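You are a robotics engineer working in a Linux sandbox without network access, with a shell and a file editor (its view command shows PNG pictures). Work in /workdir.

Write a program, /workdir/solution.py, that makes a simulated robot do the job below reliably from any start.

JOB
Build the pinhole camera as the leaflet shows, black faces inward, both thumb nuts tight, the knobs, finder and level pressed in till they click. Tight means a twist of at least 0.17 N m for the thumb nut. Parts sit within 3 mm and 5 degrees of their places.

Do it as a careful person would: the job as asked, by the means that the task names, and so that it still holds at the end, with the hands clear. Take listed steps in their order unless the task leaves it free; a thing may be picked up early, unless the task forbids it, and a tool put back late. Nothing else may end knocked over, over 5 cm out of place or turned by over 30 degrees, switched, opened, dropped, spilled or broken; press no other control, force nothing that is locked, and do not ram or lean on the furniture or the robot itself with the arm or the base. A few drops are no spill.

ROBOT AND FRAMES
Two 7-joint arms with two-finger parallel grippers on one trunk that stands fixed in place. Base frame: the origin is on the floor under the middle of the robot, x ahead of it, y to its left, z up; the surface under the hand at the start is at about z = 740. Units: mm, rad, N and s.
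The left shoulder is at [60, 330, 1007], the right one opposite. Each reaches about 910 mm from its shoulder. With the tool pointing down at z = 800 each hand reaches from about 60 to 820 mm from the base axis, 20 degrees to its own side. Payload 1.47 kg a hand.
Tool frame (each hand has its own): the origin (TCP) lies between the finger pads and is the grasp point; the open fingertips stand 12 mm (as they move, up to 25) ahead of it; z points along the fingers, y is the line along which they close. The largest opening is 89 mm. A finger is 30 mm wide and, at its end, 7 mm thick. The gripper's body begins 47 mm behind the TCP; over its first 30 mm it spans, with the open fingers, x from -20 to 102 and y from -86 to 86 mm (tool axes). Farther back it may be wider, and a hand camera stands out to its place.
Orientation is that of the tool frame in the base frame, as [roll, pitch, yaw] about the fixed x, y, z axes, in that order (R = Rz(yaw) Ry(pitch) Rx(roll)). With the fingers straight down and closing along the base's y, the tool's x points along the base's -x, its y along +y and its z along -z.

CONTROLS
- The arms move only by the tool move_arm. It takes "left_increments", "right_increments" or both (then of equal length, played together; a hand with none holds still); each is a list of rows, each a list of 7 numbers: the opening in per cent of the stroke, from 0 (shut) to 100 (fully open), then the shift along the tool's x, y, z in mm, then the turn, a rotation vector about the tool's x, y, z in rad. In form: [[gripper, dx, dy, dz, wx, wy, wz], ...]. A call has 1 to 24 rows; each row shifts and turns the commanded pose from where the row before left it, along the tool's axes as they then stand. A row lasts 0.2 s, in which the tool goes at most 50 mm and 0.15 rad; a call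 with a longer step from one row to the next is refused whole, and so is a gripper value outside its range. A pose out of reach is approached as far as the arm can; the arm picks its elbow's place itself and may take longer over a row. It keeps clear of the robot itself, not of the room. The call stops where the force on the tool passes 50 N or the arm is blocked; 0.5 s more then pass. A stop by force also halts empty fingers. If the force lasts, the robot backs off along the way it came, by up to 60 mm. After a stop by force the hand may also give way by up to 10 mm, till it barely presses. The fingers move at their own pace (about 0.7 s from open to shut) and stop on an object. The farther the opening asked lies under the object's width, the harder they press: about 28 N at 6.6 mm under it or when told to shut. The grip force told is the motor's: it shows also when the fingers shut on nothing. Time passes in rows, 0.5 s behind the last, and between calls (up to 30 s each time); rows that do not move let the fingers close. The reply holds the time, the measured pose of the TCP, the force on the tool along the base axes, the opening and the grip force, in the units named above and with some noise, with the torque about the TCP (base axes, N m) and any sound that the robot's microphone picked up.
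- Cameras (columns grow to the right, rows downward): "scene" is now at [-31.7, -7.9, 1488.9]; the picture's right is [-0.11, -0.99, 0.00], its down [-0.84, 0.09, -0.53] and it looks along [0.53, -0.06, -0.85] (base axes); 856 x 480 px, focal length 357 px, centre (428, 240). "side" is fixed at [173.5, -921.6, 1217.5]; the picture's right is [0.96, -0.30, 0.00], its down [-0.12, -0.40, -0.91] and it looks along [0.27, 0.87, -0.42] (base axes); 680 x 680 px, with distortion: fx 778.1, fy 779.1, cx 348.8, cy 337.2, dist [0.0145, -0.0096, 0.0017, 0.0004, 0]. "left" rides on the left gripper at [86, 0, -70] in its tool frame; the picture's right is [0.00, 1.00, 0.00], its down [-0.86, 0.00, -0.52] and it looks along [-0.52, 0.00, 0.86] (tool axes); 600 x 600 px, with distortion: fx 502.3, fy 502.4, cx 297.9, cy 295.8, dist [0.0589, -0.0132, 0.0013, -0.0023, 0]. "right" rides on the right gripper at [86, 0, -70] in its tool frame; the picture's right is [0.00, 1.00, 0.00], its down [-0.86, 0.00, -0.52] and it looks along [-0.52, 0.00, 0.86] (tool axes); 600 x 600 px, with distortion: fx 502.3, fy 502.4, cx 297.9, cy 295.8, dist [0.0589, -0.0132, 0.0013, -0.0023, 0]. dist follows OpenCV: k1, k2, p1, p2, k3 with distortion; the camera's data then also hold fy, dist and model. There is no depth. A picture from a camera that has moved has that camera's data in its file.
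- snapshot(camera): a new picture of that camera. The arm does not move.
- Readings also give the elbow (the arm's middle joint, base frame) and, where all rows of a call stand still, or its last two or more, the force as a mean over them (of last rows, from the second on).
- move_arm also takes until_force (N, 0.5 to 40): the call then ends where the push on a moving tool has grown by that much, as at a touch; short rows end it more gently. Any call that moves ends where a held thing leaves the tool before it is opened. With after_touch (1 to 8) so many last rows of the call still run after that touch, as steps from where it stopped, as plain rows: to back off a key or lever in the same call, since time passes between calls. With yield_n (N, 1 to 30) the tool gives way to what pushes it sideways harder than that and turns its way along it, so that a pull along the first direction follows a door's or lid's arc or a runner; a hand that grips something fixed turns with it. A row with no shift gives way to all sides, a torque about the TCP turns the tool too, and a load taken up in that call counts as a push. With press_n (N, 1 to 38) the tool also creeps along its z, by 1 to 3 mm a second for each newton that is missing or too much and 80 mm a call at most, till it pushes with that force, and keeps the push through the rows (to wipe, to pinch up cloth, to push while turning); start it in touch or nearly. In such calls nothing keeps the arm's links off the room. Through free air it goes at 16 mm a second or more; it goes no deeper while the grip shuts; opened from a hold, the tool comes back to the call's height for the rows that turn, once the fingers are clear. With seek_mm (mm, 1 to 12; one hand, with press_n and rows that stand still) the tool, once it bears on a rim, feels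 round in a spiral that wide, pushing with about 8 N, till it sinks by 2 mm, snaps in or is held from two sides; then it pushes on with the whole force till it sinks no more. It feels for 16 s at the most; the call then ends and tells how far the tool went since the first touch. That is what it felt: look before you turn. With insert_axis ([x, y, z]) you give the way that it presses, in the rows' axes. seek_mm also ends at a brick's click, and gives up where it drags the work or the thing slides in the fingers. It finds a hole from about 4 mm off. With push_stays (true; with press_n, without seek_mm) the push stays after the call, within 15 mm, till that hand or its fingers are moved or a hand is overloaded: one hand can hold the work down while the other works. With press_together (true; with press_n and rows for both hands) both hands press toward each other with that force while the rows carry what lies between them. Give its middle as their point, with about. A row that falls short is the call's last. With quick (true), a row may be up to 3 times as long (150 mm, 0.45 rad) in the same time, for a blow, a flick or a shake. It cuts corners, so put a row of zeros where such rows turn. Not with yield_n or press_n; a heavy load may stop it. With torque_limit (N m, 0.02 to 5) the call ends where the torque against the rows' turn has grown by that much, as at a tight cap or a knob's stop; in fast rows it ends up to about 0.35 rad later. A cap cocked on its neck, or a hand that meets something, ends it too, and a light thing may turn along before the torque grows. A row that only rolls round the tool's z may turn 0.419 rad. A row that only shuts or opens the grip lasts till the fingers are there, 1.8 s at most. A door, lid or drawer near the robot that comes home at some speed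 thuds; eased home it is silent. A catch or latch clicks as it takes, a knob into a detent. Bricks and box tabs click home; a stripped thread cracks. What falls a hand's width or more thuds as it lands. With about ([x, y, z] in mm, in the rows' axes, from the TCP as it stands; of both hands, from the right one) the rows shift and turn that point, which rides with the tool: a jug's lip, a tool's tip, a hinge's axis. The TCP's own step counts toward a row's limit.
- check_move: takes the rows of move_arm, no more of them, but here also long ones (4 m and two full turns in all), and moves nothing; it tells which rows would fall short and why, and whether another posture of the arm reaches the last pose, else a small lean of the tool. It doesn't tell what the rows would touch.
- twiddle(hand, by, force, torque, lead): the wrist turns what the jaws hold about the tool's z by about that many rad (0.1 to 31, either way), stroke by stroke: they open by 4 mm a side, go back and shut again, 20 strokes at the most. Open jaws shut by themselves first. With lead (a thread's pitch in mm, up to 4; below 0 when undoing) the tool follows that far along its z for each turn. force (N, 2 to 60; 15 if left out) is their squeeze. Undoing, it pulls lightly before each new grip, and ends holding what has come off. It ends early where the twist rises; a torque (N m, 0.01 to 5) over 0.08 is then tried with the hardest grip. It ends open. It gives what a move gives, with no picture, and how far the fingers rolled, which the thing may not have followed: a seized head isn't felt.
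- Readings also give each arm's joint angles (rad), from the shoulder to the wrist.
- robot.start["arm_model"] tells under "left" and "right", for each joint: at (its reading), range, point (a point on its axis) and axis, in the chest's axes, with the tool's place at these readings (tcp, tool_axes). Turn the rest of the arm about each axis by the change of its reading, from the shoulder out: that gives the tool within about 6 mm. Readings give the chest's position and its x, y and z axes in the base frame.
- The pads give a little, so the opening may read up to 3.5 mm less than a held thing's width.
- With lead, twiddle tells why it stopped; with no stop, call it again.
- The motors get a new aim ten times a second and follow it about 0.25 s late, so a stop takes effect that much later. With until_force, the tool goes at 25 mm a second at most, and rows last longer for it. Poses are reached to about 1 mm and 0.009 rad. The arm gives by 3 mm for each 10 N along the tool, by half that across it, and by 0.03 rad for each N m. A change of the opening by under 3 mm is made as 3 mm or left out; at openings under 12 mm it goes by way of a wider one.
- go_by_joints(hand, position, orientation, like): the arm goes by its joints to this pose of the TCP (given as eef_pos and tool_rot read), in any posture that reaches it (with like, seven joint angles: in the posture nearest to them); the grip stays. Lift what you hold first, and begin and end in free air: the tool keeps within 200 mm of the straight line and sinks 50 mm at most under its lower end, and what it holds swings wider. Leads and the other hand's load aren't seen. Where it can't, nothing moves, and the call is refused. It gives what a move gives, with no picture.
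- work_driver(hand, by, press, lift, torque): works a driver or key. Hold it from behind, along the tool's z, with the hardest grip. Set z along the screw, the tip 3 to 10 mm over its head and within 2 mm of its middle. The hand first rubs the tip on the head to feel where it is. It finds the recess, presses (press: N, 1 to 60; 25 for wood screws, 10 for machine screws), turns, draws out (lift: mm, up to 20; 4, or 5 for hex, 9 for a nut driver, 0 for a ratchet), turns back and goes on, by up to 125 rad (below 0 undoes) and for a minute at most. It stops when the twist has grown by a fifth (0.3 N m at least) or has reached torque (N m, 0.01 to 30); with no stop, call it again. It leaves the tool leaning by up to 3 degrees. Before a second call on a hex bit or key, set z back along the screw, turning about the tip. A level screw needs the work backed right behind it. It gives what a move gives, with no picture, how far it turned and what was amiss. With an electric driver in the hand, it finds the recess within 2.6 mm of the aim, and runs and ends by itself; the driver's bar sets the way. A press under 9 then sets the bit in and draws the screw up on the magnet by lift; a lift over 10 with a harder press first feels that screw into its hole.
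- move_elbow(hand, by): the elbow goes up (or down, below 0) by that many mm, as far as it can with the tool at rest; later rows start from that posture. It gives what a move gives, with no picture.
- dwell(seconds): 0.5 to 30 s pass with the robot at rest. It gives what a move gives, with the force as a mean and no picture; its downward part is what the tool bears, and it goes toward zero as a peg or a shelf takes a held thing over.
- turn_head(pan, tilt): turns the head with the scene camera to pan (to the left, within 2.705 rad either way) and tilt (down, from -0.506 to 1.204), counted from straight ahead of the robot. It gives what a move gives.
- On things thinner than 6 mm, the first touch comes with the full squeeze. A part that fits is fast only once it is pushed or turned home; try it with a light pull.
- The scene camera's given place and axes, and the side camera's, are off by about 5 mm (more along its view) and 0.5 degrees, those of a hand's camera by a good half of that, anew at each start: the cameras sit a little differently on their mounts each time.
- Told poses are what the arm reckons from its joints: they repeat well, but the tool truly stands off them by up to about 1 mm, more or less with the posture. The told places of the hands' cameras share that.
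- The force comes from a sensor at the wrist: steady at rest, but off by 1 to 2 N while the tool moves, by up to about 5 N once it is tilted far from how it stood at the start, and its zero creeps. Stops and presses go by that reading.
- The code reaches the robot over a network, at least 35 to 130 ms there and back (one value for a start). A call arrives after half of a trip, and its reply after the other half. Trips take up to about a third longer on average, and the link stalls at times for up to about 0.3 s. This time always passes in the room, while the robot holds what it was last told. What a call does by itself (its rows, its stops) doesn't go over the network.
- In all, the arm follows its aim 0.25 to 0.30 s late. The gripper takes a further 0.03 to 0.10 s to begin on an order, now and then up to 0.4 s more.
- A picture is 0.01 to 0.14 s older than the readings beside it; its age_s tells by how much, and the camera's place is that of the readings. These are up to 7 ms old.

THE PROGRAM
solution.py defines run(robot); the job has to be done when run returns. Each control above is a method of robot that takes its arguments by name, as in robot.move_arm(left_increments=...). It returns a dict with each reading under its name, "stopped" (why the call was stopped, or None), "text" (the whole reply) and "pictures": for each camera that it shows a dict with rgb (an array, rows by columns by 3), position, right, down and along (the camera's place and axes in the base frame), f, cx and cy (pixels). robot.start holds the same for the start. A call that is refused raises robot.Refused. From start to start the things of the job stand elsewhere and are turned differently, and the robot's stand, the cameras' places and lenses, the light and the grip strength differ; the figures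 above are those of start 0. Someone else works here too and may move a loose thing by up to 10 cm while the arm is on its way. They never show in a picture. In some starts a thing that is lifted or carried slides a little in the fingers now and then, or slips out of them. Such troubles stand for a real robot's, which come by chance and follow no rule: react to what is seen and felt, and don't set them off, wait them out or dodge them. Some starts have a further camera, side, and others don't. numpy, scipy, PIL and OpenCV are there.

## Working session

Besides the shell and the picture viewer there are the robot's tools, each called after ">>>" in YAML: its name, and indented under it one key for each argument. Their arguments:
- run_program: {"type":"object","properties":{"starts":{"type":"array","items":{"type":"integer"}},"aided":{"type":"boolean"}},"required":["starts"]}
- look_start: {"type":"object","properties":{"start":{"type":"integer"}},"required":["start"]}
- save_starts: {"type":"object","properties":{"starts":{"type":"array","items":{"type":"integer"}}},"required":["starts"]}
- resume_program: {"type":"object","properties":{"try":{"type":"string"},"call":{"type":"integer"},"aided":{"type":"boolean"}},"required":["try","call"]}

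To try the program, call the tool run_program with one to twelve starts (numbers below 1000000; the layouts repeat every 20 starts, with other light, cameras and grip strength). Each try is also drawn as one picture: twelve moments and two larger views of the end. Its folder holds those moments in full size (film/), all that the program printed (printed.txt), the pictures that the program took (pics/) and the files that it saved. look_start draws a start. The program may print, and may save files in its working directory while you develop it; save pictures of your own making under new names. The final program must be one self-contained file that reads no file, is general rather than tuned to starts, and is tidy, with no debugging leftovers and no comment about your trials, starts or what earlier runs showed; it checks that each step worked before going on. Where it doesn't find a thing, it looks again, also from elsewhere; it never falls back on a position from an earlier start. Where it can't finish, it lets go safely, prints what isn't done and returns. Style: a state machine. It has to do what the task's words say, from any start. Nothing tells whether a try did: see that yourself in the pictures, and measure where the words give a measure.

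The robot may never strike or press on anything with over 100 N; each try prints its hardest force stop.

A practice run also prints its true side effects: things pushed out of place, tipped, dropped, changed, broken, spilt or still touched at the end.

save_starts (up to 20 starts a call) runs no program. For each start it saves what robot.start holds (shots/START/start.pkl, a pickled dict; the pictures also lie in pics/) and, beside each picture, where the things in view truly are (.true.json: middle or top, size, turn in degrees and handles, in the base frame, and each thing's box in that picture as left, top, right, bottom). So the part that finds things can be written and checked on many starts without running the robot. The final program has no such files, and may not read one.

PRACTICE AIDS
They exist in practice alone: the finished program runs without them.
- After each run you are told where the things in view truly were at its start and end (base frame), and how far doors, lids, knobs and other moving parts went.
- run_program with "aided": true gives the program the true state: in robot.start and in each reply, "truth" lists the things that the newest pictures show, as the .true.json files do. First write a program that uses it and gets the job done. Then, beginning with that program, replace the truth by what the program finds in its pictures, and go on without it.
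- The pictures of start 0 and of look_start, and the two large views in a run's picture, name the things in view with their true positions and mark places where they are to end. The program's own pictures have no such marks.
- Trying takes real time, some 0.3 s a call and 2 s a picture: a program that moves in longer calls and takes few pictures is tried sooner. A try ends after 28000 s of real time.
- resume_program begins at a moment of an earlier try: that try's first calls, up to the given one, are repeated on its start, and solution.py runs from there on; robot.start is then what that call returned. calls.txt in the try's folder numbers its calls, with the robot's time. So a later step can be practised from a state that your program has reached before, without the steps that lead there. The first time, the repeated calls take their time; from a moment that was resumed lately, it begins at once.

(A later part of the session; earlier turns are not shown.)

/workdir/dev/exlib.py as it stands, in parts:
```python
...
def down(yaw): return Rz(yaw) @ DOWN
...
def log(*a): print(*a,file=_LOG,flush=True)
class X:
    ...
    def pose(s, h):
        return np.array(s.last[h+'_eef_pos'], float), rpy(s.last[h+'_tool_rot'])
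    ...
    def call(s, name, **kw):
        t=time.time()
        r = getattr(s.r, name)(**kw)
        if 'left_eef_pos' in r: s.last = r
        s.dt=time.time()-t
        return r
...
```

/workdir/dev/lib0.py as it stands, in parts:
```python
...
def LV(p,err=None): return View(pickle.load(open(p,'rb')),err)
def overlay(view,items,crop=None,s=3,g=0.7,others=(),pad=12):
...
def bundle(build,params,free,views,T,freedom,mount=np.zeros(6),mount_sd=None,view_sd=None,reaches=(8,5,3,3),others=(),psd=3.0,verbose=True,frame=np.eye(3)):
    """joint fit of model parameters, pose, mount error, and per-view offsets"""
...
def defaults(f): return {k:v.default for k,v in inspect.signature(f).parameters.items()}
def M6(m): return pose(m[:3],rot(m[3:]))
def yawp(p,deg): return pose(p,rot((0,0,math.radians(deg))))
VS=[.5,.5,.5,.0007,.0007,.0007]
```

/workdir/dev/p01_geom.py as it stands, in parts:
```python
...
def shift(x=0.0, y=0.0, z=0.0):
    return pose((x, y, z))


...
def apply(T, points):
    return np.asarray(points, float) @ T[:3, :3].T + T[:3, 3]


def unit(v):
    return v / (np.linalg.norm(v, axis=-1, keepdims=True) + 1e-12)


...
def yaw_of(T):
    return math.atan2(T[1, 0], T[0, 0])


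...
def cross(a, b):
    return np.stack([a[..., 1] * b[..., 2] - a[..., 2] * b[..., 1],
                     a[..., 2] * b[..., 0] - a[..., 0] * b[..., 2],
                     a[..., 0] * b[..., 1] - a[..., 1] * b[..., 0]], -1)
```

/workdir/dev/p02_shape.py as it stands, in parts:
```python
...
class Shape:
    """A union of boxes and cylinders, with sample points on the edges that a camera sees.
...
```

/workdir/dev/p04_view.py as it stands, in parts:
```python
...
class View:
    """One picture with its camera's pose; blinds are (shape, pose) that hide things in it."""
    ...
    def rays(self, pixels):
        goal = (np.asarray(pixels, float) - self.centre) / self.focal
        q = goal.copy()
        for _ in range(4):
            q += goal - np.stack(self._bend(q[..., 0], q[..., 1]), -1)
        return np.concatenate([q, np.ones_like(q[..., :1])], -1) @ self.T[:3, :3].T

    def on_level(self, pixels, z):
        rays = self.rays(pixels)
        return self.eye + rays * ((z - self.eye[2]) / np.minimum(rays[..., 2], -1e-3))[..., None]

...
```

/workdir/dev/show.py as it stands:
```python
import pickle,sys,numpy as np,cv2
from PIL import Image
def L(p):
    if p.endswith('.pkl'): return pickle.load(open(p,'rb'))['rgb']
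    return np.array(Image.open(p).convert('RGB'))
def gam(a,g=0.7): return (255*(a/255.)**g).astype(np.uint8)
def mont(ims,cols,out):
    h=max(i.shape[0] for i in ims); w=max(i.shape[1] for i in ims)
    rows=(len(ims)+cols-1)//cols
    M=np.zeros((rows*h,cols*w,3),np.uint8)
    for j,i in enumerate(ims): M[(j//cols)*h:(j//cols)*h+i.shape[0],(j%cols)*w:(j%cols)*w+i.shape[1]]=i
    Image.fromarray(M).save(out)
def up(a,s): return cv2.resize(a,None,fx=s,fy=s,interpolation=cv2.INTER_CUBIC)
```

View /workdir/v/a.png

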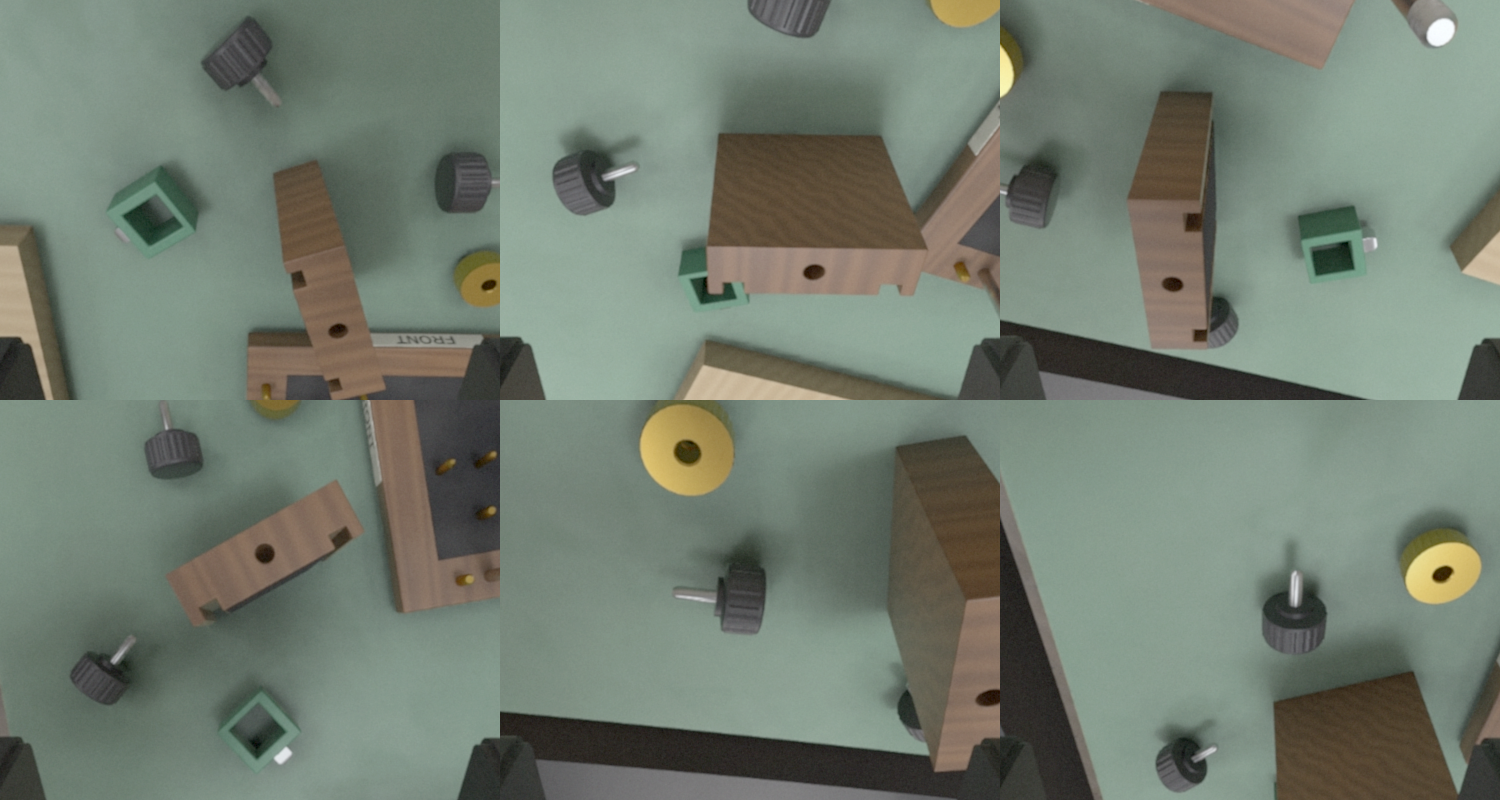

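View /workdir/v/b.png

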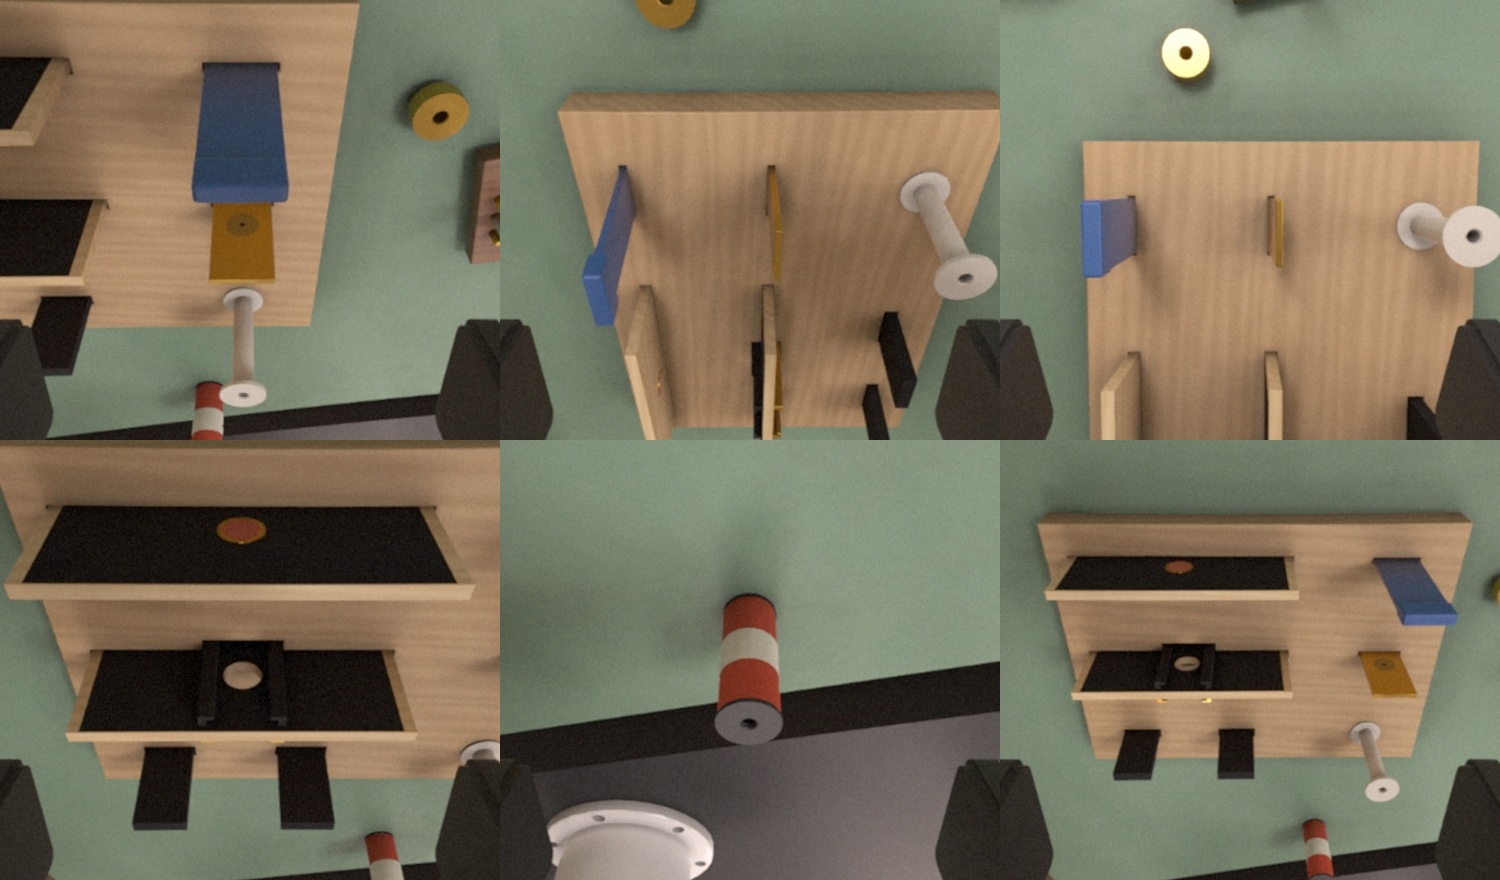

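```bash
cd /workdir/dev && cat > m4.py <<'E'
from lib0 import *
d='../runs/005_start0/'
MM=pickle.load(open('mounts0.pkl','rb'))
def V(*names): return [LV((d+n if '/' not in n else n)+'.pkl') for n in names]
ims=[]
def go(build,views,T,h,free=None,freedom=[3,3,0,0,0,.1],show=(0,),s=3,reaches=(12,8,5,4,3),others=(),vs=VS):
    P=defaults(build); print('--',build.__name__)
    _,T,m,vo=bundle(build,P,[],views,T,freedom,mount=MM[h],view_sd=vs,reaches=reaches,verbose=False,others=others)
    p,T,m,vo=bundle(build,P,[k for k in P] if free is None else free,views,T,freedom,mount=MM[h],view_sd=vs,reaches=(6,4,3,3),others=others,psd=1.5)
    for i in show: ims.append(overlay(views[i],[(build(**p),T)],s=s,others=others))
    return p,T
def block(t=20,w=66,h=70,g0=22,g1=28,gd=6,hd=7,hx=0.0):
    return Shape([box((-t/2,t/2-gd),w,(0,h),'walnut'),box((t/2-gd,t/2),2*g0,(0,h),'walnut'),box((t/2-gd,t/2),(g1,w/2),(0,h),'walnut'),box((t/2-gd,t/2),(-g1,-w/2),(0,h),'walnut')],[((hx,0,h),hd,2,'black')],step=1.5)
def finder(w=24,dp=16,h=22,wall=3,pw=7,pl=5,zb=3):
    return Shape([box(w,dp,(0,zb),'green'),box(w,dp,(h-wall,h),'green'),box((w/2-wall,w/2),dp,(zb,h-wall),'green'),box((-w/2+wall,-w/2),dp,(zb,h-wall),'green'),box(pw,pw,(-pl,0),'steel')],step=1.2)
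def knob(D=24,h=16,hd=12,hh=3,sd=4,sl=15):
    return Shape([cyl(D,(hh,h),'black'),cyl(hd,(0,hh),'black'),cyl(sd,(-sl,0),'steel')],step=1.2)
def nut(D=24.5,h=14,z0=3,hd=6):
    return Shape([cyl(D,(z0,h),'brass'),cyl(14,(0,z0),'brass')],[((0,0,h),hd,2,'black')],step=1.2)
def level(D=18,z0=5,h=17,ld=15.5,cd=6.5):
    return Shape([cyl(D,(z0,h),'steel'),cyl(4,(0,z0),'steel')],[((0,0,h),ld,2,'lime'),((0,0,h),cd,2,'white')],step=1.2)
def roll(D=25,h=65,hd=5.5,b0=22,b1=43,f=1.5):
    return Shape([cyl(D,(0,f),'black'),cyl(D,(f,b0),'red'),cyl(D,(b0,b1),'white'),cyl(D,(b1,h-f),'red'),cyl(D,(h-f,h),'black')],[((0,0,h),hd,2,'black')],step=1.5)
if __name__=='__main__':
    rs=V('rs00','rs01','rs02','rs03')
    pb,Tb=go(block,rs,yawp((330,-160,740),109+180),'r',show=(3,),s=2.6)
    B=[(block(**pb),Tb)]
    v=rs[3]; v.T=v.told@M6(MM['r'])
    c=v.on_level(np.array([309.,731-400+60]),756); pg=v.on_level(np.array([333.,755-400+60]),748); c[2]=748
    z=unit((c-pg)*[1,1,0]); R=np.column_stack([np.cross(UP,z),UP,z]); print(c,z)
    pf,Tf=go(finder,[rs[0],rs[2],rs[3]]+V('../runs/004_start0/fin0'),pose(c-11*z,R),'r',freedom=[3,3,1,0,0,.2],show=(1,2),s=6,others=B)
    rk=V('rk00','rk01','rk02','../runs/003_start0/small0'); v=rk[0]; v.T=v.told@M6(MM['r'])
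    a=v.on_level(np.array([717-500+50.,597-400+60]),752); b=v.on_level(np.array([675-500+50.,594-400+60]),752); z=unit(a-b)
    pk,Tk=go(knob,rk,pose(a,np.column_stack([np.cross(UP,z),UP,z])),'r',freedom=[3,3,1,.1,.1,.2],show=(0,2),s=5); print(Tk[:3,2])
    go(nut,rk+rs[:1],shift(351,-80,740),'r',freedom=[3,3,0,0,0,0],show=(1,),s=6)
    lv=V('../runs/004_start0/lev0','../runs/004_start0/lev1'); v=lv[0]; v.T=v.told@M6(MM['r'])
    a=v.on_level(np.array([230+257/4,230+447/4]),757); a[2]=740
    go(level,lv,pose(a),'r',freedom=[3,3,0,0,0,0],show=(1,),s=6)
    go(roll,V('lr00','lr01','lr02'),shift(256,193,740),'l',freedom=[3,3,0,0,0,0],show=(0,),s=2.8)
    mont(ims,4,'../v/a.png')
E
export OMP_NUM_THREADS=1; python3 m4.py | sed 's/mount.*rms/rms/'
```

```text
-- block
t=19.88, w=65.76, h=69.84, g0=21.51, g1=28.53, gd=5.06, hd=7.02, hx=0.02
pose [ 329.39 -160.06  740.  ] [  0.    -0.   -70.62] rms,q [0.31 0.78]
[ 316.78 -230.99  748.  ] [-0.53  0.85  0.  ]
-- finder
w=24.01, dp=18.41, h=21.32, wall=2.59, pw=8.17, pl=5.58, zb=0.01
pose [ 321.96 -238.32  746.67] [  32.64 -108.18 -108.18] rms,q [0.43 0.4 ]
-- knob
D=24.42, h=15.75, hd=13.78, hh=3.07, sd=2.59, sl=14.93
pose [300.72 -94.57 751.45] [91.66  1.07  1.41] rms,q [0.49 0.54]
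[ 0.03 -1.   -0.03]
-- nut
D=24.97, h=13.40, z0=3.26, hd=7.54
pose [351.29 -80.11 740.  ] [-0. -0.  0.] rms,q [0.28 0.8 ]
-- level
D=18.28, z0=5.05, h=16.85, ld=18.06, cd=6.44
pose [ 593.59 -320.39  740.  ] [0. 0. 0.] rms,q [0.42 0.64]
-- roll
D=24.38, h=67.06, hd=6.48, b0=26.60, b1=44.48, f=2.19
pose [255.55 193.74 740.  ] [ 0. -0.  0.] rms,q [0.4  0.68]
```

View /workdir/v/a.png

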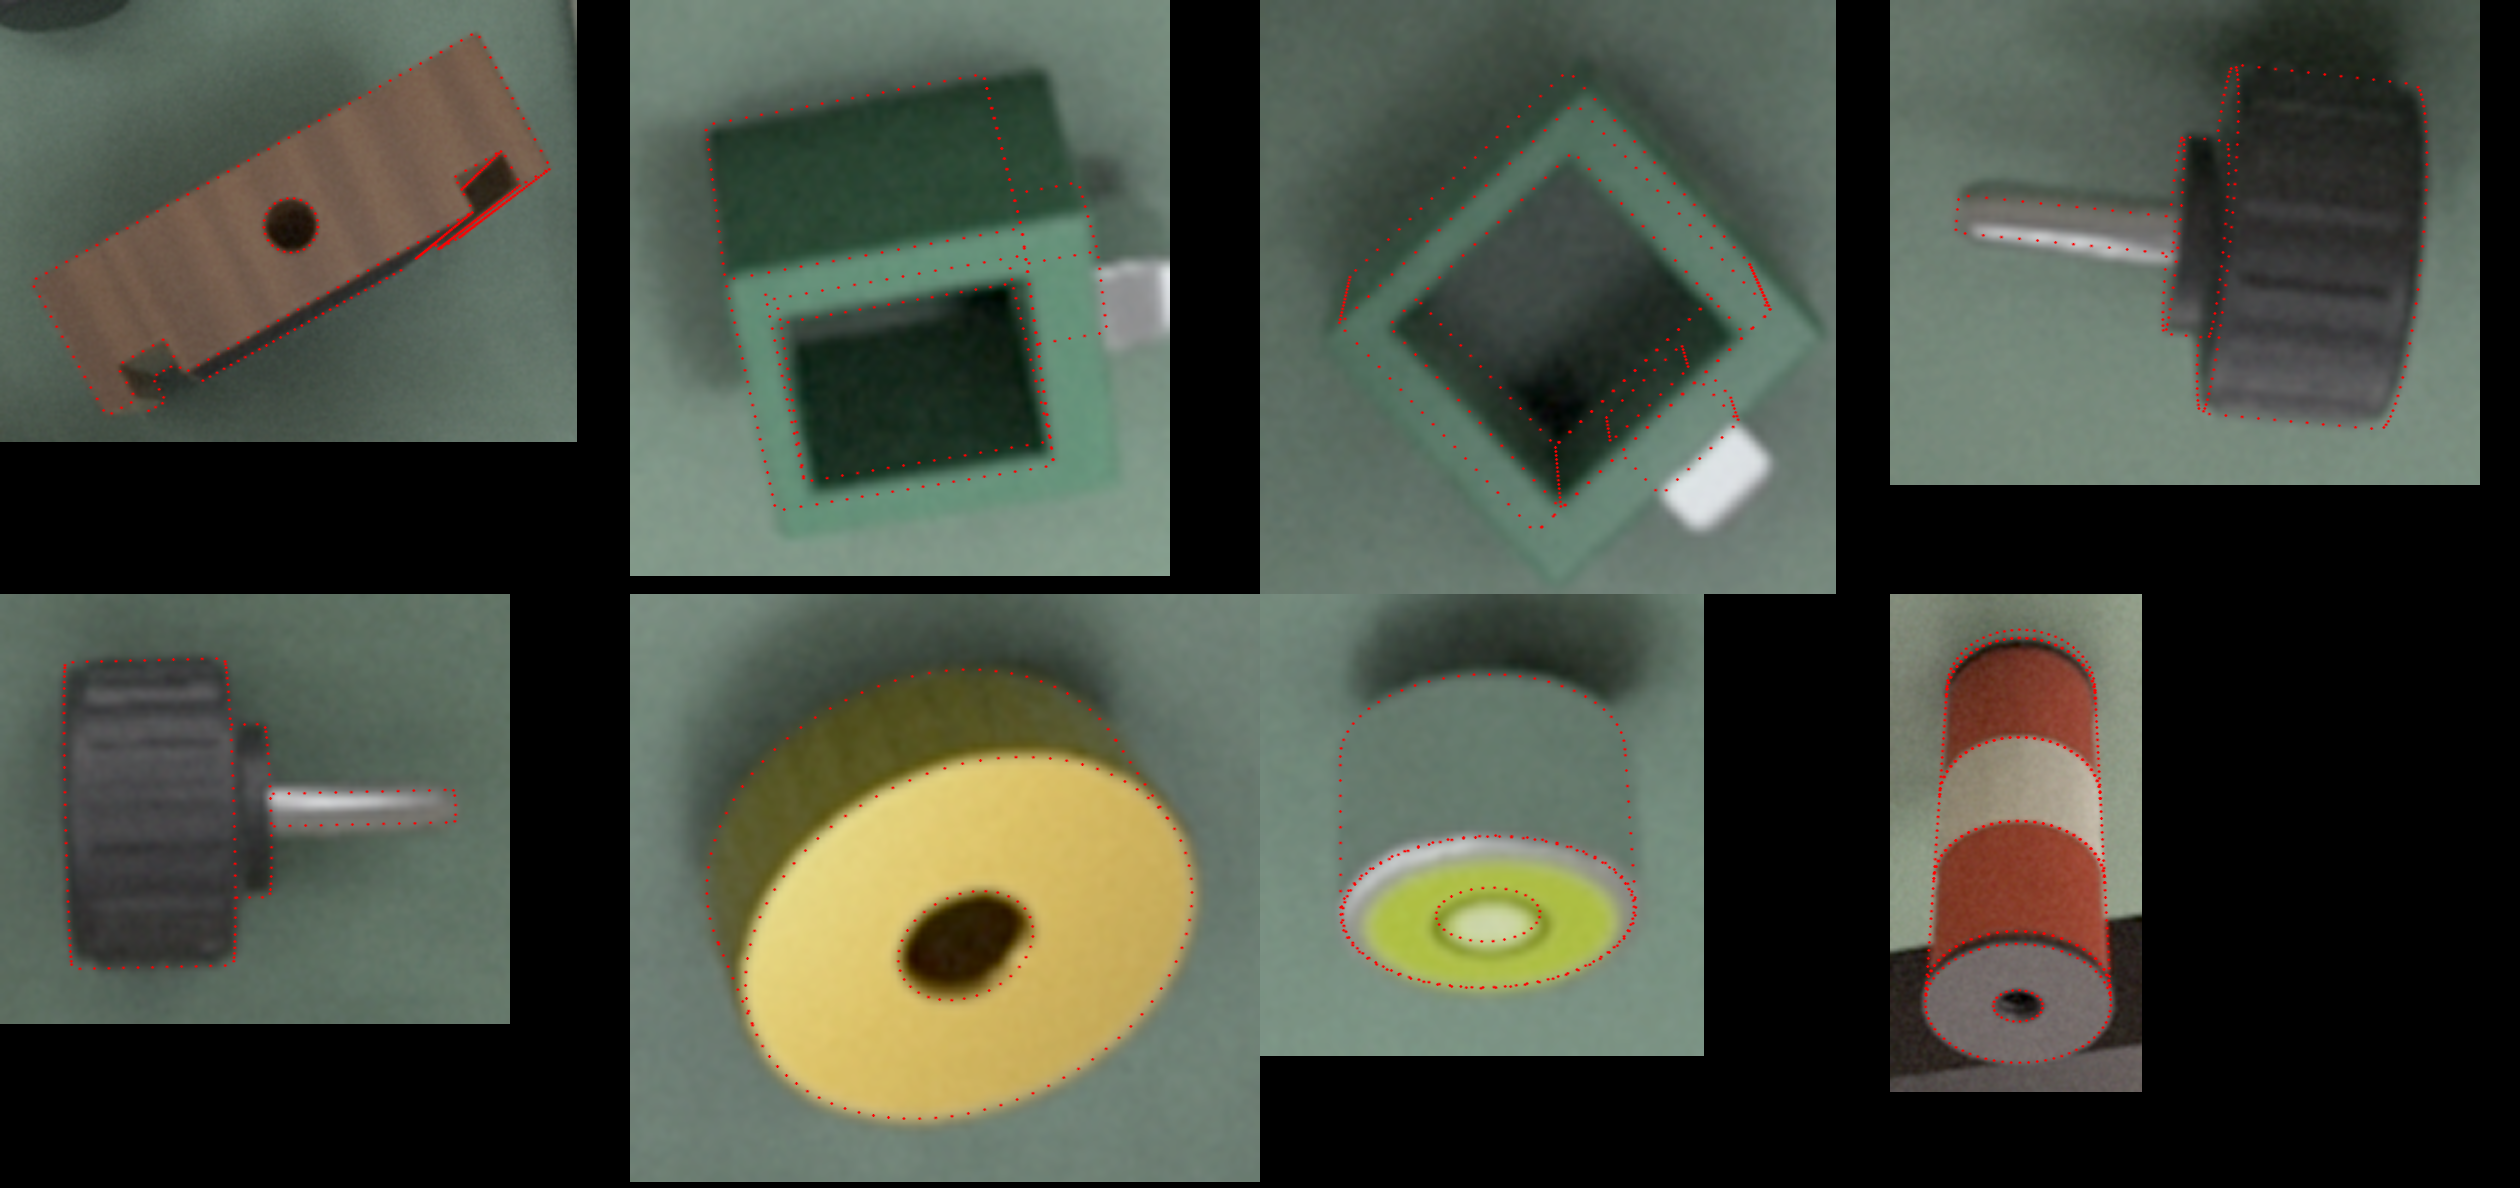

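```bash
cd /workdir/dev && cat > m5.py <<'E'
from m4 import *
rs=V('rs00','rs01','rs02','rs03')
def finder(w=26,dp=18,h=26,wall=3.5,pw=8,pl=5,zb=5.5,zt=3):
    return Shape([box(w,dp,(0,zb),'green'),box(w,dp,(h-zt,h),'green'),box((w/2-wall,w/2),dp,(zb,h-zt),'green'),box((-w/2+wall,-w/2),dp,(zb,h-zt),'green'),box(pw,pw,(-pl,0),'steel')],step=1.2)
z=unit(np.array([-.53,.85,0])); R=np.column_stack([np.cross(UP,z),UP,z])
go(finder,[rs[0],rs[2],rs[3]]+V('../runs/004_start0/fin0'),pose(np.array([321.96,-238.32,749])-4*z,R),'r',freedom=[3,3,0,0,0,.2],show=(2,),s=5,reaches=(6,4,3))
def top(L=180,W=56,h=8,d1=7,x2=53,d2=5,x3=27,d3=5,sq=9):
    q=sq/2; ln=[((-q,-q,h),(q,-q,h)),((q,-q,h),(q,q,h)),((q,q,h),(-q,q,h)),((-q,q,h),(-q,-q,h))]
    return Shape([box(L,W,(0,h),'walnut')],[((k*80,0,h),d1,2,'black') for k in(-1,1)]+[((k*x2,0,h),d2,2,'black') for k in(-1,1)]+[((x3,0,h),d3,2,'black')],ln,step=1.5)
rt=V('rt00','rt01','rt02','rt03')
p,Tt=go(top,rt+V('../runs/003_start0/top0','../runs/003_start0/top1'),yawp((498,-416,768),-91),'r',show=())
def roller(D=10,h=64,hd=4): return Shape([cyl(D,(0,h),'steel')],[((0,0,h),hd,2,'black')],step=1.5)
p,Tr=go(roller,rt+V('../runs/003_start0/top1'),shift(356,-448,758),'r',freedom=[2,2,0,.01,.01,0],show=())
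def rtray(x0=-120,x1=120,y0=-170,y1=32,h=18,hy=-72,a=-75,b=-25,c=30,e=85,hd=5,hc=8):
    return Shape([box((x0,x1),(y0,y1),(0,h),'pine')],[((k,hy,h),hd,2,'black') for k in(a,b,e)]+[((c,hy,h),hc,2,'black')],step=2)
Tt[2,3]=740
v=LV('../runs/003_start0/top1.pkl',M6(MM['r']))
print(apply(inv(Tt),v.on_level(np.array([[216,1103-920],[343,1795-920],[408,1484-920],[672,1489-920],[933,1496-920],[1175,1502-920]])/2.3+[0,100],758)))
v=LV('../runs/003_start0/top0.pkl',M6(MM['r']))
print(apply(inv(Tt),v.on_level(np.array([[45,393],[1303,413]])/2.3+[0,200],758)), 'roller',apply(inv(Tt),Tr[:3,3]))
pickle.dump(Tt,open('Tt.pkl','wb'))
def baffle(w=29,t=8,h=68): return Shape([box(w,t,(18,h),'black')],step=1.5)
lt=V('lt00','lt01','lt02','lt03')
go(baffle,lt+V('../runs/003_start0/tray1','../runs/003_start0/tray2'),yawp((424,237,744),-103),'l',show=())
def spool(D=25,h=65,cd=11,f=1.5,hd=6): return Shape([cyl(D,(0,f),'white'),cyl(cd,(f,h-f),'white'),cyl(D,(h-f,h),'white')],[((0,0,h),hd,2,'black')],step=1.5)
lp=V('lp00','lp01','lp02','lp03')
go(spool,lp[:3]+V('../runs/003_start0/tray3'),shift(399,130,762),'l',freedom=[2,2,0,.01,.01,0],show=(1,),s=3)
def plate(w=29.5,t=2.5,h=69): return Shape([box(w,t,(18,h),'brass')],step=1.5)
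go(plate,lp,yawp((476,112,744),-103),'l',freedom=[2,2,0,.03,.03,.03],show=())
def shutter(w=30,t=3,h=96,gt=8,gz=84,gw=30): return Shape([box(w,t,(18,gz),'blue'),box(gw,gt,(gz,h),'blue')],step=1.5)
go(shutter,lp,yawp((549,96,744),-103),'l',freedom=[2,2,0,.03,.03,.03],show=(1,),s=4)
def front(L=149,t=6,h=69.5,ro=18.5,ri=15.2,rl=11,rt=6,rg=4,rh=65,io=18.5,ii=15.2,il=11,it=5.5,ig=3.5,ih=65,hz=35,hd=18,lx=69,z0=18):
    s=[box(L,t,(z0,h),'pine'),box(2*lx,(t/2,t/2+.1),(z0,h-1),'black')]
    for k in(-1,1):
        s+=[box((k*ri,k*ro),(-t/2,-t/2-rg),(z0,rh),'brass'),box((k*rl,k*ro),(-t/2-rg,-t/2-rt),(z0,rh),'brass'),
            box((k*ii,k*io),(t/2,t/2+ig),(z0,ih),'black'),box((k*il,k*io),(t/2+ig,t/2+it),(z0,ih),'black')]
    return Shape(s,[((0,-t/2,hz),hd,1,'black'),((0,t/2+.1,hz),hd,1,'black')],step=1.2)
lf=V('lf00','lf01','lf02','../runs/003_start0/tray1','../runs/003_start0/tray2')
p,Tf=go(front,lf,yawp((509,254,744),-103),'l',free=[k for k in defaults(front) if k!='z0'],freedom=[2,2,0,.02,.02,.03],show=(4,),s=3)
Tf[2,3]=740; Tf[:3,:3]=rot((0,0,yaw_of(Tf)))
v=LV('../runs/003_start0/tray0.pkl',M6(MM['l']))
print(apply(inv(Tf),v.on_level(np.array([[102,91],[563,197],[95,373.]]),762)))
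pickle.dump(Tf,open('Tf.pkl','wb'))
def finger(gap,tip=12,pw=15,pt=2,fw=16,ft=7,ch=3):
    tz=tip+55*(math.cos(math.asin((35.465-(88.8-gap)/2)/55))-math.cos(math.asin(35.465/55)))
    return tz
for g in (100,50,30,12,0):
    pic=pickle.load(open(d+f'rg{g}.pkl','rb')); v=View(pic,M6(MM['r'])); r=pic['read']
    Tool=pose(r['right_eef_pos'],Rotation.from_euler('xyz',r['right_tool_rot']).as_matrix()); C=inv(Tool)@v.T; v.T=C
    gap=r['right_finger_gap']
    if g==100: print('cam in tool',C[:3,3],'told',(inv(Tool)@v.told)[:3,3])
    px={100:[(72,398),(83,410),(103,493),(100,503)],50:[(195,367),(202,372),(209,455),(153,510),(205,480)],30:[(238,360),(213,500),(246,446)]}.get(g)
    if px:
        ry=v.rays(np.array(px,float)); print(g,gap,'tip',round(finger(gap),1),(v.eye+ry*((-gap/2-v.eye[1])/ry[:,1])[:,None]).round(1).tolist())
mont(ims,4,'../v/a.png')
E
export OMP_NUM_THREADS=1; python3 m5.py | sed 's/mount.*rms/rms/'
```

```text
-- finder
w=27.18, dp=18.00, h=25.71, wall=4.29, pw=7.43, pl=4.92, zb=4.64, zt=2.50
pose [ 324.15 -241.87  749.  ] [  32.83 -108.03 -108.03] rms,q [0.37 0.62]
-- top
L=180.08, W=55.70, h=7.57, d1=6.96, x2=53.01, d2=5.39, x3=27.55, d3=5.29, sq=9.14
pose [ 498.21 -416.57  768.  ] [  0.     0.   -91.12] rms,q [0.27 0.77]
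-- roller
D=10.34, h=64.15, hd=4.71
pose [ 355.33 -448.53  758.  ] [ 0.04  0.02 -0.  ] rms,q [0.21 0.86]
[[ 123.56 -172.37   18.  ]
 [ 123.32   37.11   18.  ]
 [  94.4   -77.34   18.  ]
 [  29.48  -77.61   18.  ]
 [ -35.39  -77.51   18.  ]
 [ -95.15  -77.8    18.  ]]
[[ 124.34   38.1    18.  ]
 [-124.88   37.76   18.  ]] roller [  34.75 -142.23   18.  ]
-- baffle
w=28.77, t=7.88, h=69.53
pose [422.7  238.07 744.  ] [   0.     -0.   -102.77] rms,q [0.3  0.67]
-- spool
D=25.13, h=63.47, cd=12.07, f=-0.03, hd=6.01
pose [397.49 131.48 762.  ] [ 0.13  0.07 -0.  ] rms,q [0.26 0.76]
-- plate
w=29.93, t=2.22, h=68.72
pose [474.74 113.77 744.  ] [  -1.03    1.55 -102.35] rms,q [0.5  0.55]
-- shutter
w=29.73, t=3.10, h=96.50, gt=7.25, gz=83.58, gw=29.46
pose [549.44  97.06 744.  ] [   1.43   -1.51 -102.79] rms,q [0.34 0.7 ]
-- front
L=148.56, t=5.71, h=70.21, ro=18.85, ri=15.52, rl=12.15, rt=6.06, rg=4.23, rh=66.43, io=18.98, ii=15.41, il=11.82, it=6.32, ig=3.84, ih=66.11, hz=35.51, hd=17.84, lx=69.02
pose [509.2  254.41 744.  ] [   0.79   -0.8  -102.69] rms,q [0.35 0.69]
[[ 188.68 -109.65   22.  ]
 [ -90.   -110.91   22.  ]
 [ 188.25   95.65   22.  ]]
cam in tool [ 84.4   -1.71 -65.95] told [ 86.37  -0.11 -68.67]
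100 88.8 tip 12.0 [[16.9, -44.4, 8.2], [11.3, -44.4, 10.7], [-12.6, -44.4, 9.7], [-13.1, -44.4, 7.5]]
50 44.9 tip 23.3 [[17.1, -22.4, 17.2], [11.0, -22.4, 22.9], [-13.0, -22.4, 20.6], [18.2, -22.4, -17.2], [-14.0, -22.4, 14.1]]
30 26.8 tip 24.8 [[18.8, -13.4, 17.3], [20.6, -13.4, -17.5], [-10.9, -13.4, 21.5]]
```

View /workdir/v/a.png

```text
read_image /workdir/v/a.png failed: ret.returncode=1, ret.stderr=b'convert: the picture is 4944x736 pixels; each side may be at most 4096\n'
```

```bash
cd /workdir/dev
cat > ex4.py <<'E'
def run(robot):
    x = X(robot); h='right'
    def st(tag):
        r=x.last; log(tag,r['time'],r[h+'_eef_pos'],r[h+'_tool_rot'],'F',r[h+'_ft_force'],'gap',r[h+'_finger_gap'],r['stopped'],'real %.2f'%x.dt)
    def mv(rows,**kw): 
        r=x.call('move_arm',right_increments=rows,**kw); return r
    x.go('left',[380,400,1118],down(0))
    x.go(h,[280,-350,900],down(-1.0)); st('arrive')
    for i in range(2): r=x.call('dwell',seconds=0.5); st('dwell')
    log(r.keys())
    for i in range(3): mv([[100,0,0,0,0,0,0]]); st('zero')
    for i in range(3): mv([[100,0.3,0,0,0,0,0]]); st('x+.3')
    for i in range(3): mv([[100,0,0,1,0,0,0]]); st('z+1')
    for i in range(2): mv([[100,0,0,0,0.004,0,0]]); st('wx')
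    for i in range(4): x.go(h,[280,-350,900],down(-1.0))
    x.go(h,[280,-350,790],down(-1.0),g=0,step=15); x.go(h,[280,-350,790],down(-1.0))
    r=mv([[0,0,0,5,0,0,0]]*8,until_force=3); st('touch'); log(r['text'])
    x.call('dwell',seconds=0.5); st('dwell')
    mv([[0,0,0,0,0,0,0]]); st('zero')
    mv([[0,0,0,1,0,0,0]]); st('z+1')
    mv([[0,0,0,1,0,0,0]]); st('z+1')
    r=mv([[0,0,0,0,0,0,0]]*3,press_n=15); st('press'); log(r['text'][:120], [k for k in r if 'left' not in k and 'right' not in k])
    mv([[0,0,0,0,0,0,0]]); st('zero')
    mv([[0,0,0,-10,0,0,0]]); st('z-10')
    r=mv([[0,0,0,1,0,0,0]]*12,until_force=3); st('touch slow')
    mv([[0,0,0,-40,0,0,0]]*4); st('up')
    for rows in ([[100,0,0,0,0,0,3.0]],[[100,0,0,0,0,0,-3.0]],[[100,-900,0,0,0,0,0]],[[100,0,0,0,0,0.8,0],[100,0,0,50,0,0,0]],[[100,0,600,-100,0,0,0]]):
        r=x.call('check_move',right_increments=rows); log(rows,{k:v for k,v in r.items() if k!='text'},r['text'],'real %.2f'%x.dt)
    r=x.call('go_by_joints',hand=h,position=[450,-200,950],orientation=[3.14159,0,0.5]); st('joints'); log(r[h+'_joint angles'])
    r=x.call('turn_head',pan=0.0,tilt=1.1); log(list(r['pictures']))
E
cat exlib.py ex4.py > ../solution.py
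```

```text
(no output)
```

>>> run_program:
  starts: [0]

```text
start 0: the program ran to its end; ended at 39 s after 38 calls; force stops 0; side effects: none; picture: runs/006_start0/film.png
truly, at the start (base frame, mm): camera base middle [430.0, -100.0, 790.0], turned -90.0 degrees; end block middle [330.0, -160.0, 775.0], turned 109.0 degrees; light baffle middle [441.0, 315.0, 778.0], turned -13.0 degrees; film roller middle [356.0, -448.0, 790.0], turned -91.0 degrees; end block middle [587.0, -80.0, 775.0], turned 77.0 degrees; light baffle middle [424.0, 237.0, 778.0], turned -13.0 degrees; film roller middle [354.0, -508.0, 790.0], turned -91.0 degrees; film roll middle [256.0, 193.0, 772.0], turned -66.0 degrees; empty spool middle [399.0, 130.0, 794.0], turned -103.0 degrees; front panel middle [509.0, 254.0, 779.0], turned -103.0 degrees; window panel middle [583.0, 237.0, 779.0], turned -103.0 degrees; pinhole plate middle [476.0, 112.0, 778.0], turned -103.0 degrees; sliding shutter middle [549.0, 96.0, 792.0], turned -103.0 degrees; top plate middle [498.0, -416.0, 772.0], turned -91.0 degrees; thumb nut middle [501.0, 12.0, 747.0], turned -26.0 degrees; thumb nut middle [351.0, -80.0, 747.0], turned 151.0 degrees
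truly, at the end (base frame, mm): camera base middle [430.0, -100.0, 790.0], turned -90.0 degrees; end block middle [330.0, -160.0, 775.0], turned 109.0 degrees; light baffle middle [441.0, 315.0, 778.0], turned -13.0 degrees; film roller middle [356.0, -448.0, 790.0], turned -91.0 degrees; end block middle [587.0, -80.0, 775.0], turned 77.0 degrees; light baffle middle [424.0, 237.0, 778.0], turned -13.0 degrees; film roller middle [354.0, -508.0, 790.0], turned -91.0 degrees; film roll middle [256.0, 193.0, 772.0], turned -66.0 degrees; empty spool middle [399.0, 130.0, 794.0], turned -103.0 degrees; front panel middle [509.0, 254.0, 779.0], turned -103.0 degrees; window panel middle [583.0, 237.0, 779.0], turned -103.0 degrees; pinhole plate middle [476.0, 112.0, 778.0], turned -103.0 degrees; sliding shutter middle [549.0, 96.0, 792.0], turned -103.0 degrees; top plate middle [498.0, -416.0, 772.0], turned -91.0 degrees; thumb nut middle [501.0, 12.0, 747.0], turned -26.0 degrees; thumb nut middle [351.0, -80.0, 747.0], turned 151.0 degrees
```

```bash
cd /workdir; cut -c1-700 runs/006_start0/log.txt | grep -v '^left_\|^chest\|^head'
```

```text
left go [ 380  400 1118] err [ 0.7 -0.7  0. ] [-0.001  0.    -0.001] t 2.9 real 2.31 J [0.728, -0.66, -0.614, 2.049, -0.363, 1.653, -2.951] F [-0.4, 0.0, 0.1] gap 88.8
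right go [ 280 -350  900] err [-0.9  0.2 -0.6] [ 0.004  0.001 -0.001] t 5.1 real 1.95 J [0.415, -1.0, -0.499, 2.915, -0.443, 1.203, -1.845] F [-0.4, -0.1, -0.6] gap 88.8
arrive 5.1 [279.1, -349.8, 899.4] [3.14, -0.004, 2.141] F [-0.4, -0.1, -0.6] gap 88.8 None real 1.95
dwell 6.1 [279.6, -349.6, 899.9] [3.14, 0.0, 2.145] F [-0.1, 0.4, -0.1] gap 88.8 None real 1.40
dwell 7.2 [279.5, -349.6, 899.9] [3.14, 0.0, 2.145] F [0.0, 0.1, 0.0] gap 88.8 None real 0.72
dict_keys(['stopped', 'text', 'time', 'left_eef_pos', 'left_tool_rot', 'left_ft_force', 'left_mean force', 'left_moment', 'left_finger_gap', 'left_gripper_force', 'left_joint angles', 'left_elbow', 'right_eef_pos', 'right_tool_rot', 'right_ft_force', 'right_mean force', 'right_moment', 'right_finger_gap', 'right_gripper_force', 'right_joint angles', 'right_elbow', 'chest position', 'chest axes', 'head pan, tilt', 'pictures'])
zero 8.0 [279.5, -349.6, 899.9] [3.14, 0.0, 2.145] F [-0.1, 0.1, -0.3] gap 88.8 None real 0.70
zero 8.8 [279.5, -349.6, 899.9] [3.14, 0.0, 2.145] F [-0.3, 0.0, -0.2] gap 88.8 None real 0.75
zero 9.6 [279.5, -349.6, 899.9] [3.14, 0.0, 2.145] F [0.1, 0.3, 0.0] gap 88.8 None real 0.69
x+.3 10.4 [279.5, -349.6, 899.9] [3.14, 0.0, 2.145] F [-0.1, 0.3, -0.1] gap 88.8 None real 0.62
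x+.3 11.2 [279.5, -349.6, 899.9] [3.14, 0.0, 2.145] F [0.0, 0.3, 0.2] gap 88.8 None real 1.41
x+.3 12.0 [278.4, -349.6, 900.0] [3.14, 0.0, 2.145] F [-0.1, 0.2, 0.0] gap 88.8 None real 0.71
z+1 12.8 [278.6, -349.5, 898.9] [-3.141, 0.0, 2.145] F [0.2, 0.2, -0.1] gap 88.8 None real 0.73
z+1 13.6 [278.3, -349.4, 897.7] [3.14, 0.0, 2.145] F [-0.1, 0.1, -0.2] gap 88.8 None real 0.84
z+1 14.4 [278.4, -349.4, 896.5] [3.14, 0.0, 2.145] F [-0.1, 0.0, 0.0] gap 88.8 None real 0.74
wx 15.2 [278.3, -349.4, 896.5] [3.14, 0.0, 2.145] F [-0.1, 0.1, 0.1] gap 88.8 None real 0.78
wx 16.1 [278.5, -349.3, 896.5] [-3.13, 0.001, 2.145] F [-0.1, 0.1, -0.2] gap 88.8 None real 0.88
right go [ 280 -350  900] err [0.  0.5 0.6] [ 0.    -0.    -0.006] t 16.9 real 1.40 J [0.415, -0.997, -0.494, 2.911, -0.442, 1.203, -1.838] F [-0.3, 0.3, -0.2] gap 88.8
right go [ 280 -350  900] err [ 0.  -0.6 -0.6] [ 0.    -0.     0.003] t 17.7 real 0.81 J [0.415, -0.997, -0.499, 2.913, -0.447, 1.199, -1.847] F [-0.3, 0.2, -0.1] gap 88.8
right go [ 280 -350  900] err [0.1 0.4 0.5] [ 0.001 -0.001 -0.006] t 18.5 real 0.79 J [0.415, -0.997, -0.494, 2.911, -0.442, 1.203, -1.838] F [-0.4, 0.1, -0.4] gap 88.8
right go [ 280 -350  900] err [0.1 0.4 0.4] [ 0.001 -0.001  0.003] t 19.3 real 0.79 J [0.417, -0.997, -0.496, 2.909, -0.443, 1.203, -1.845] F [-0.4, 0.0, 0.0] gap 88.8
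right go [ 280 -350  790] err [-0.7 -0.1 -0.7] [0.001 0.002 0.003] t 21.5 real 2.66 J [0.386, -0.604, -0.696, 3.081, -0.641, 0.654, -1.826] F [-0.4, 0.1, -0.1] gap 0.0
right go [ 280 -350  790] err [0.1 0.  0.8] [ 0.002  0.001 -0.006] t 22.3 real 1.50 J [0.386, -0.607, -0.693, 3.079, -0.637, 0.658, -1.819] F [-0.2, 0.2, 0.0] gap 0.0
touch 24.4 [280.8, -350.4, 764.2] [-3.14, -0.002, 2.136] F [-0.5, -0.1, 0.7] gap 0.0 stopped in row 7 (right hand): the force on the tool changed by as much as was asked; the commanded pose now lies on the row's line, as far along as the tool got real 2.22
time: 24.4
right_eef_pos: [280.8, -350.4, 764.2]
right_tool_rot: [-3.14, -0.002, 2.136]
right_ft_force: [-0.5, -0.1, 0.7]
right_moment: [-0.01, -0.03, 0.0]
right_finger_gap: 0.0
right_gripper_force: 19.6
right_joint angles: [0.414, -0.421, -0.744, 3.086, -0.665, 0.464, -1.81]
right_elbow: [-3.0, -395.7, 1290.0]
right joints allow a turn about the tool's z of: [5.585, -1.571]
stopped in row 7 (right hand): the force on the tool changed by as much as was asked; the commanded pose now lies on the row's line, as far along as the tool got
dwell 25.4 [280.7, -350.5, 764.2] [3.141, -0.002, 2.136] F [-0.2, 0.4, 0.2] gap 0.0 None real 0.93
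zero 26.2 [280.7, -350.5, 764.2] [3.141, -0.002, 2.136] F [-0.3, 0.1, 0.3] gap 0.0 None real 0.88
z+1 27.3 [280.7, -350.4, 764.1] [3.141, 0.0, 2.136] F [-1.6, 0.5, 3.5] gap 0.0 None real 1.07
z+1 28.1 [280.7, -350.4, 764.1] [-3.14, 0.0, 2.136] F [-3.0, 0.5, 7.1] gap 0.0 None real 1.31
press 29.3 [280.8, -350.4, 764.1] [-3.14, 0.0, 2.136] F [-5.5, 0.5, 14.5] gap 0.0 None real 1.45
time: 29.3
left ['stopped', 'text', 'time', 'chest position', 'chest axes', 'head pan, tilt', 'pictures']
zero 30.1 [280.8, -350.4, 764.1] [-3.14, 0.0, 2.136] F [-5.7, 0.8, 14.6] gap 0.0 None real 0.93
z-10 30.9 [280.1, -350.6, 769.6] [3.141, -0.002, 2.136] F [0.2, 0.1, -0.4] gap 0.0 None real 0.98
touch slow 33.0 [280.7, -350.3, 764.4] [3.141, -0.002, 2.136] F [-0.4, 0.4, 0.1] gap 0.0 stopped in row 8 (right hand): the force on the tool changed by as much as was asked; the commanded pose now lies on the row's line, as far along as the tool got real 2.15
up 34.4 [280.0, -349.6, 923.7] [3.14, 0.002, 2.136] F [-0.1, 0.4, -0.1] gap 0.0 None real 2.33
[[100, 0, 0, 0, 0, 0, 3.0]] {'stopped': None, 'every row is in reach': '', 'pictures': {}} every row is in reach real 0.26
[[100, 0, 0, 0, 0, 0, -3.0]] {'stopped': None, 'right hand would fall short': 'row 1 (row 1: joint 2, 7 at its end (1 is at the shoulder); short by 1.0 mm and 0.873 rad; another posture of the arm reaches the last pose)', 'pictures': {}} right hand would fall short: row 1 (row 1: joint 2, 7 at its end (1 is at the shoulder); short by 1.0 mm and 0.873 rad; another posture of the arm reaches the last pose) real 1.26
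[[100, -900, 0, 0, 0, 0, 0]] {'stopped': None, 'right hand would fall short': 'row 1 (row 1: the arm is stretched; short by 354.0 mm and 0.0 rad; no clear posture reaches the last pose from here)', 'pictures': {}} right hand would fall short: row 1 (row 1: the arm is stretched; short by 354.0 mm and 0.0 rad; no clear posture reaches the last pose from here) real 1.60
[[100, 0, 0, 0, 0, 0.8, 0], [100, 0, 0, 50, 0, 0, 0]] {'stopped': None, 'every row is in reach': '', 'pictures': {}} every row is in reach real 0.20
[[100, 0, 600, -100, 0, 0, 0]] {'stopped': None, 'right hand would fall short': 'row 1 (row 1: the arm is stretched; short by 113.0 mm and 0.0 rad; no clear posture reaches the last pose from here)', 'pictures': {}} right hand would fall short: row 1 (row 1: the arm is stretched; short by 113.0 mm and 0.0 rad; no clear posture reaches the last pose from here) real 1.39
joints 37.4 [450.2, -199.5, 949.6] [3.14, 0.0, 0.503] F [-0.1, 0.5, 0.0] gap 0.0 None real 2.96
[0.005, -0.182, 0.304, 2.279, 0.061, 1.037, -0.23]
[]
```

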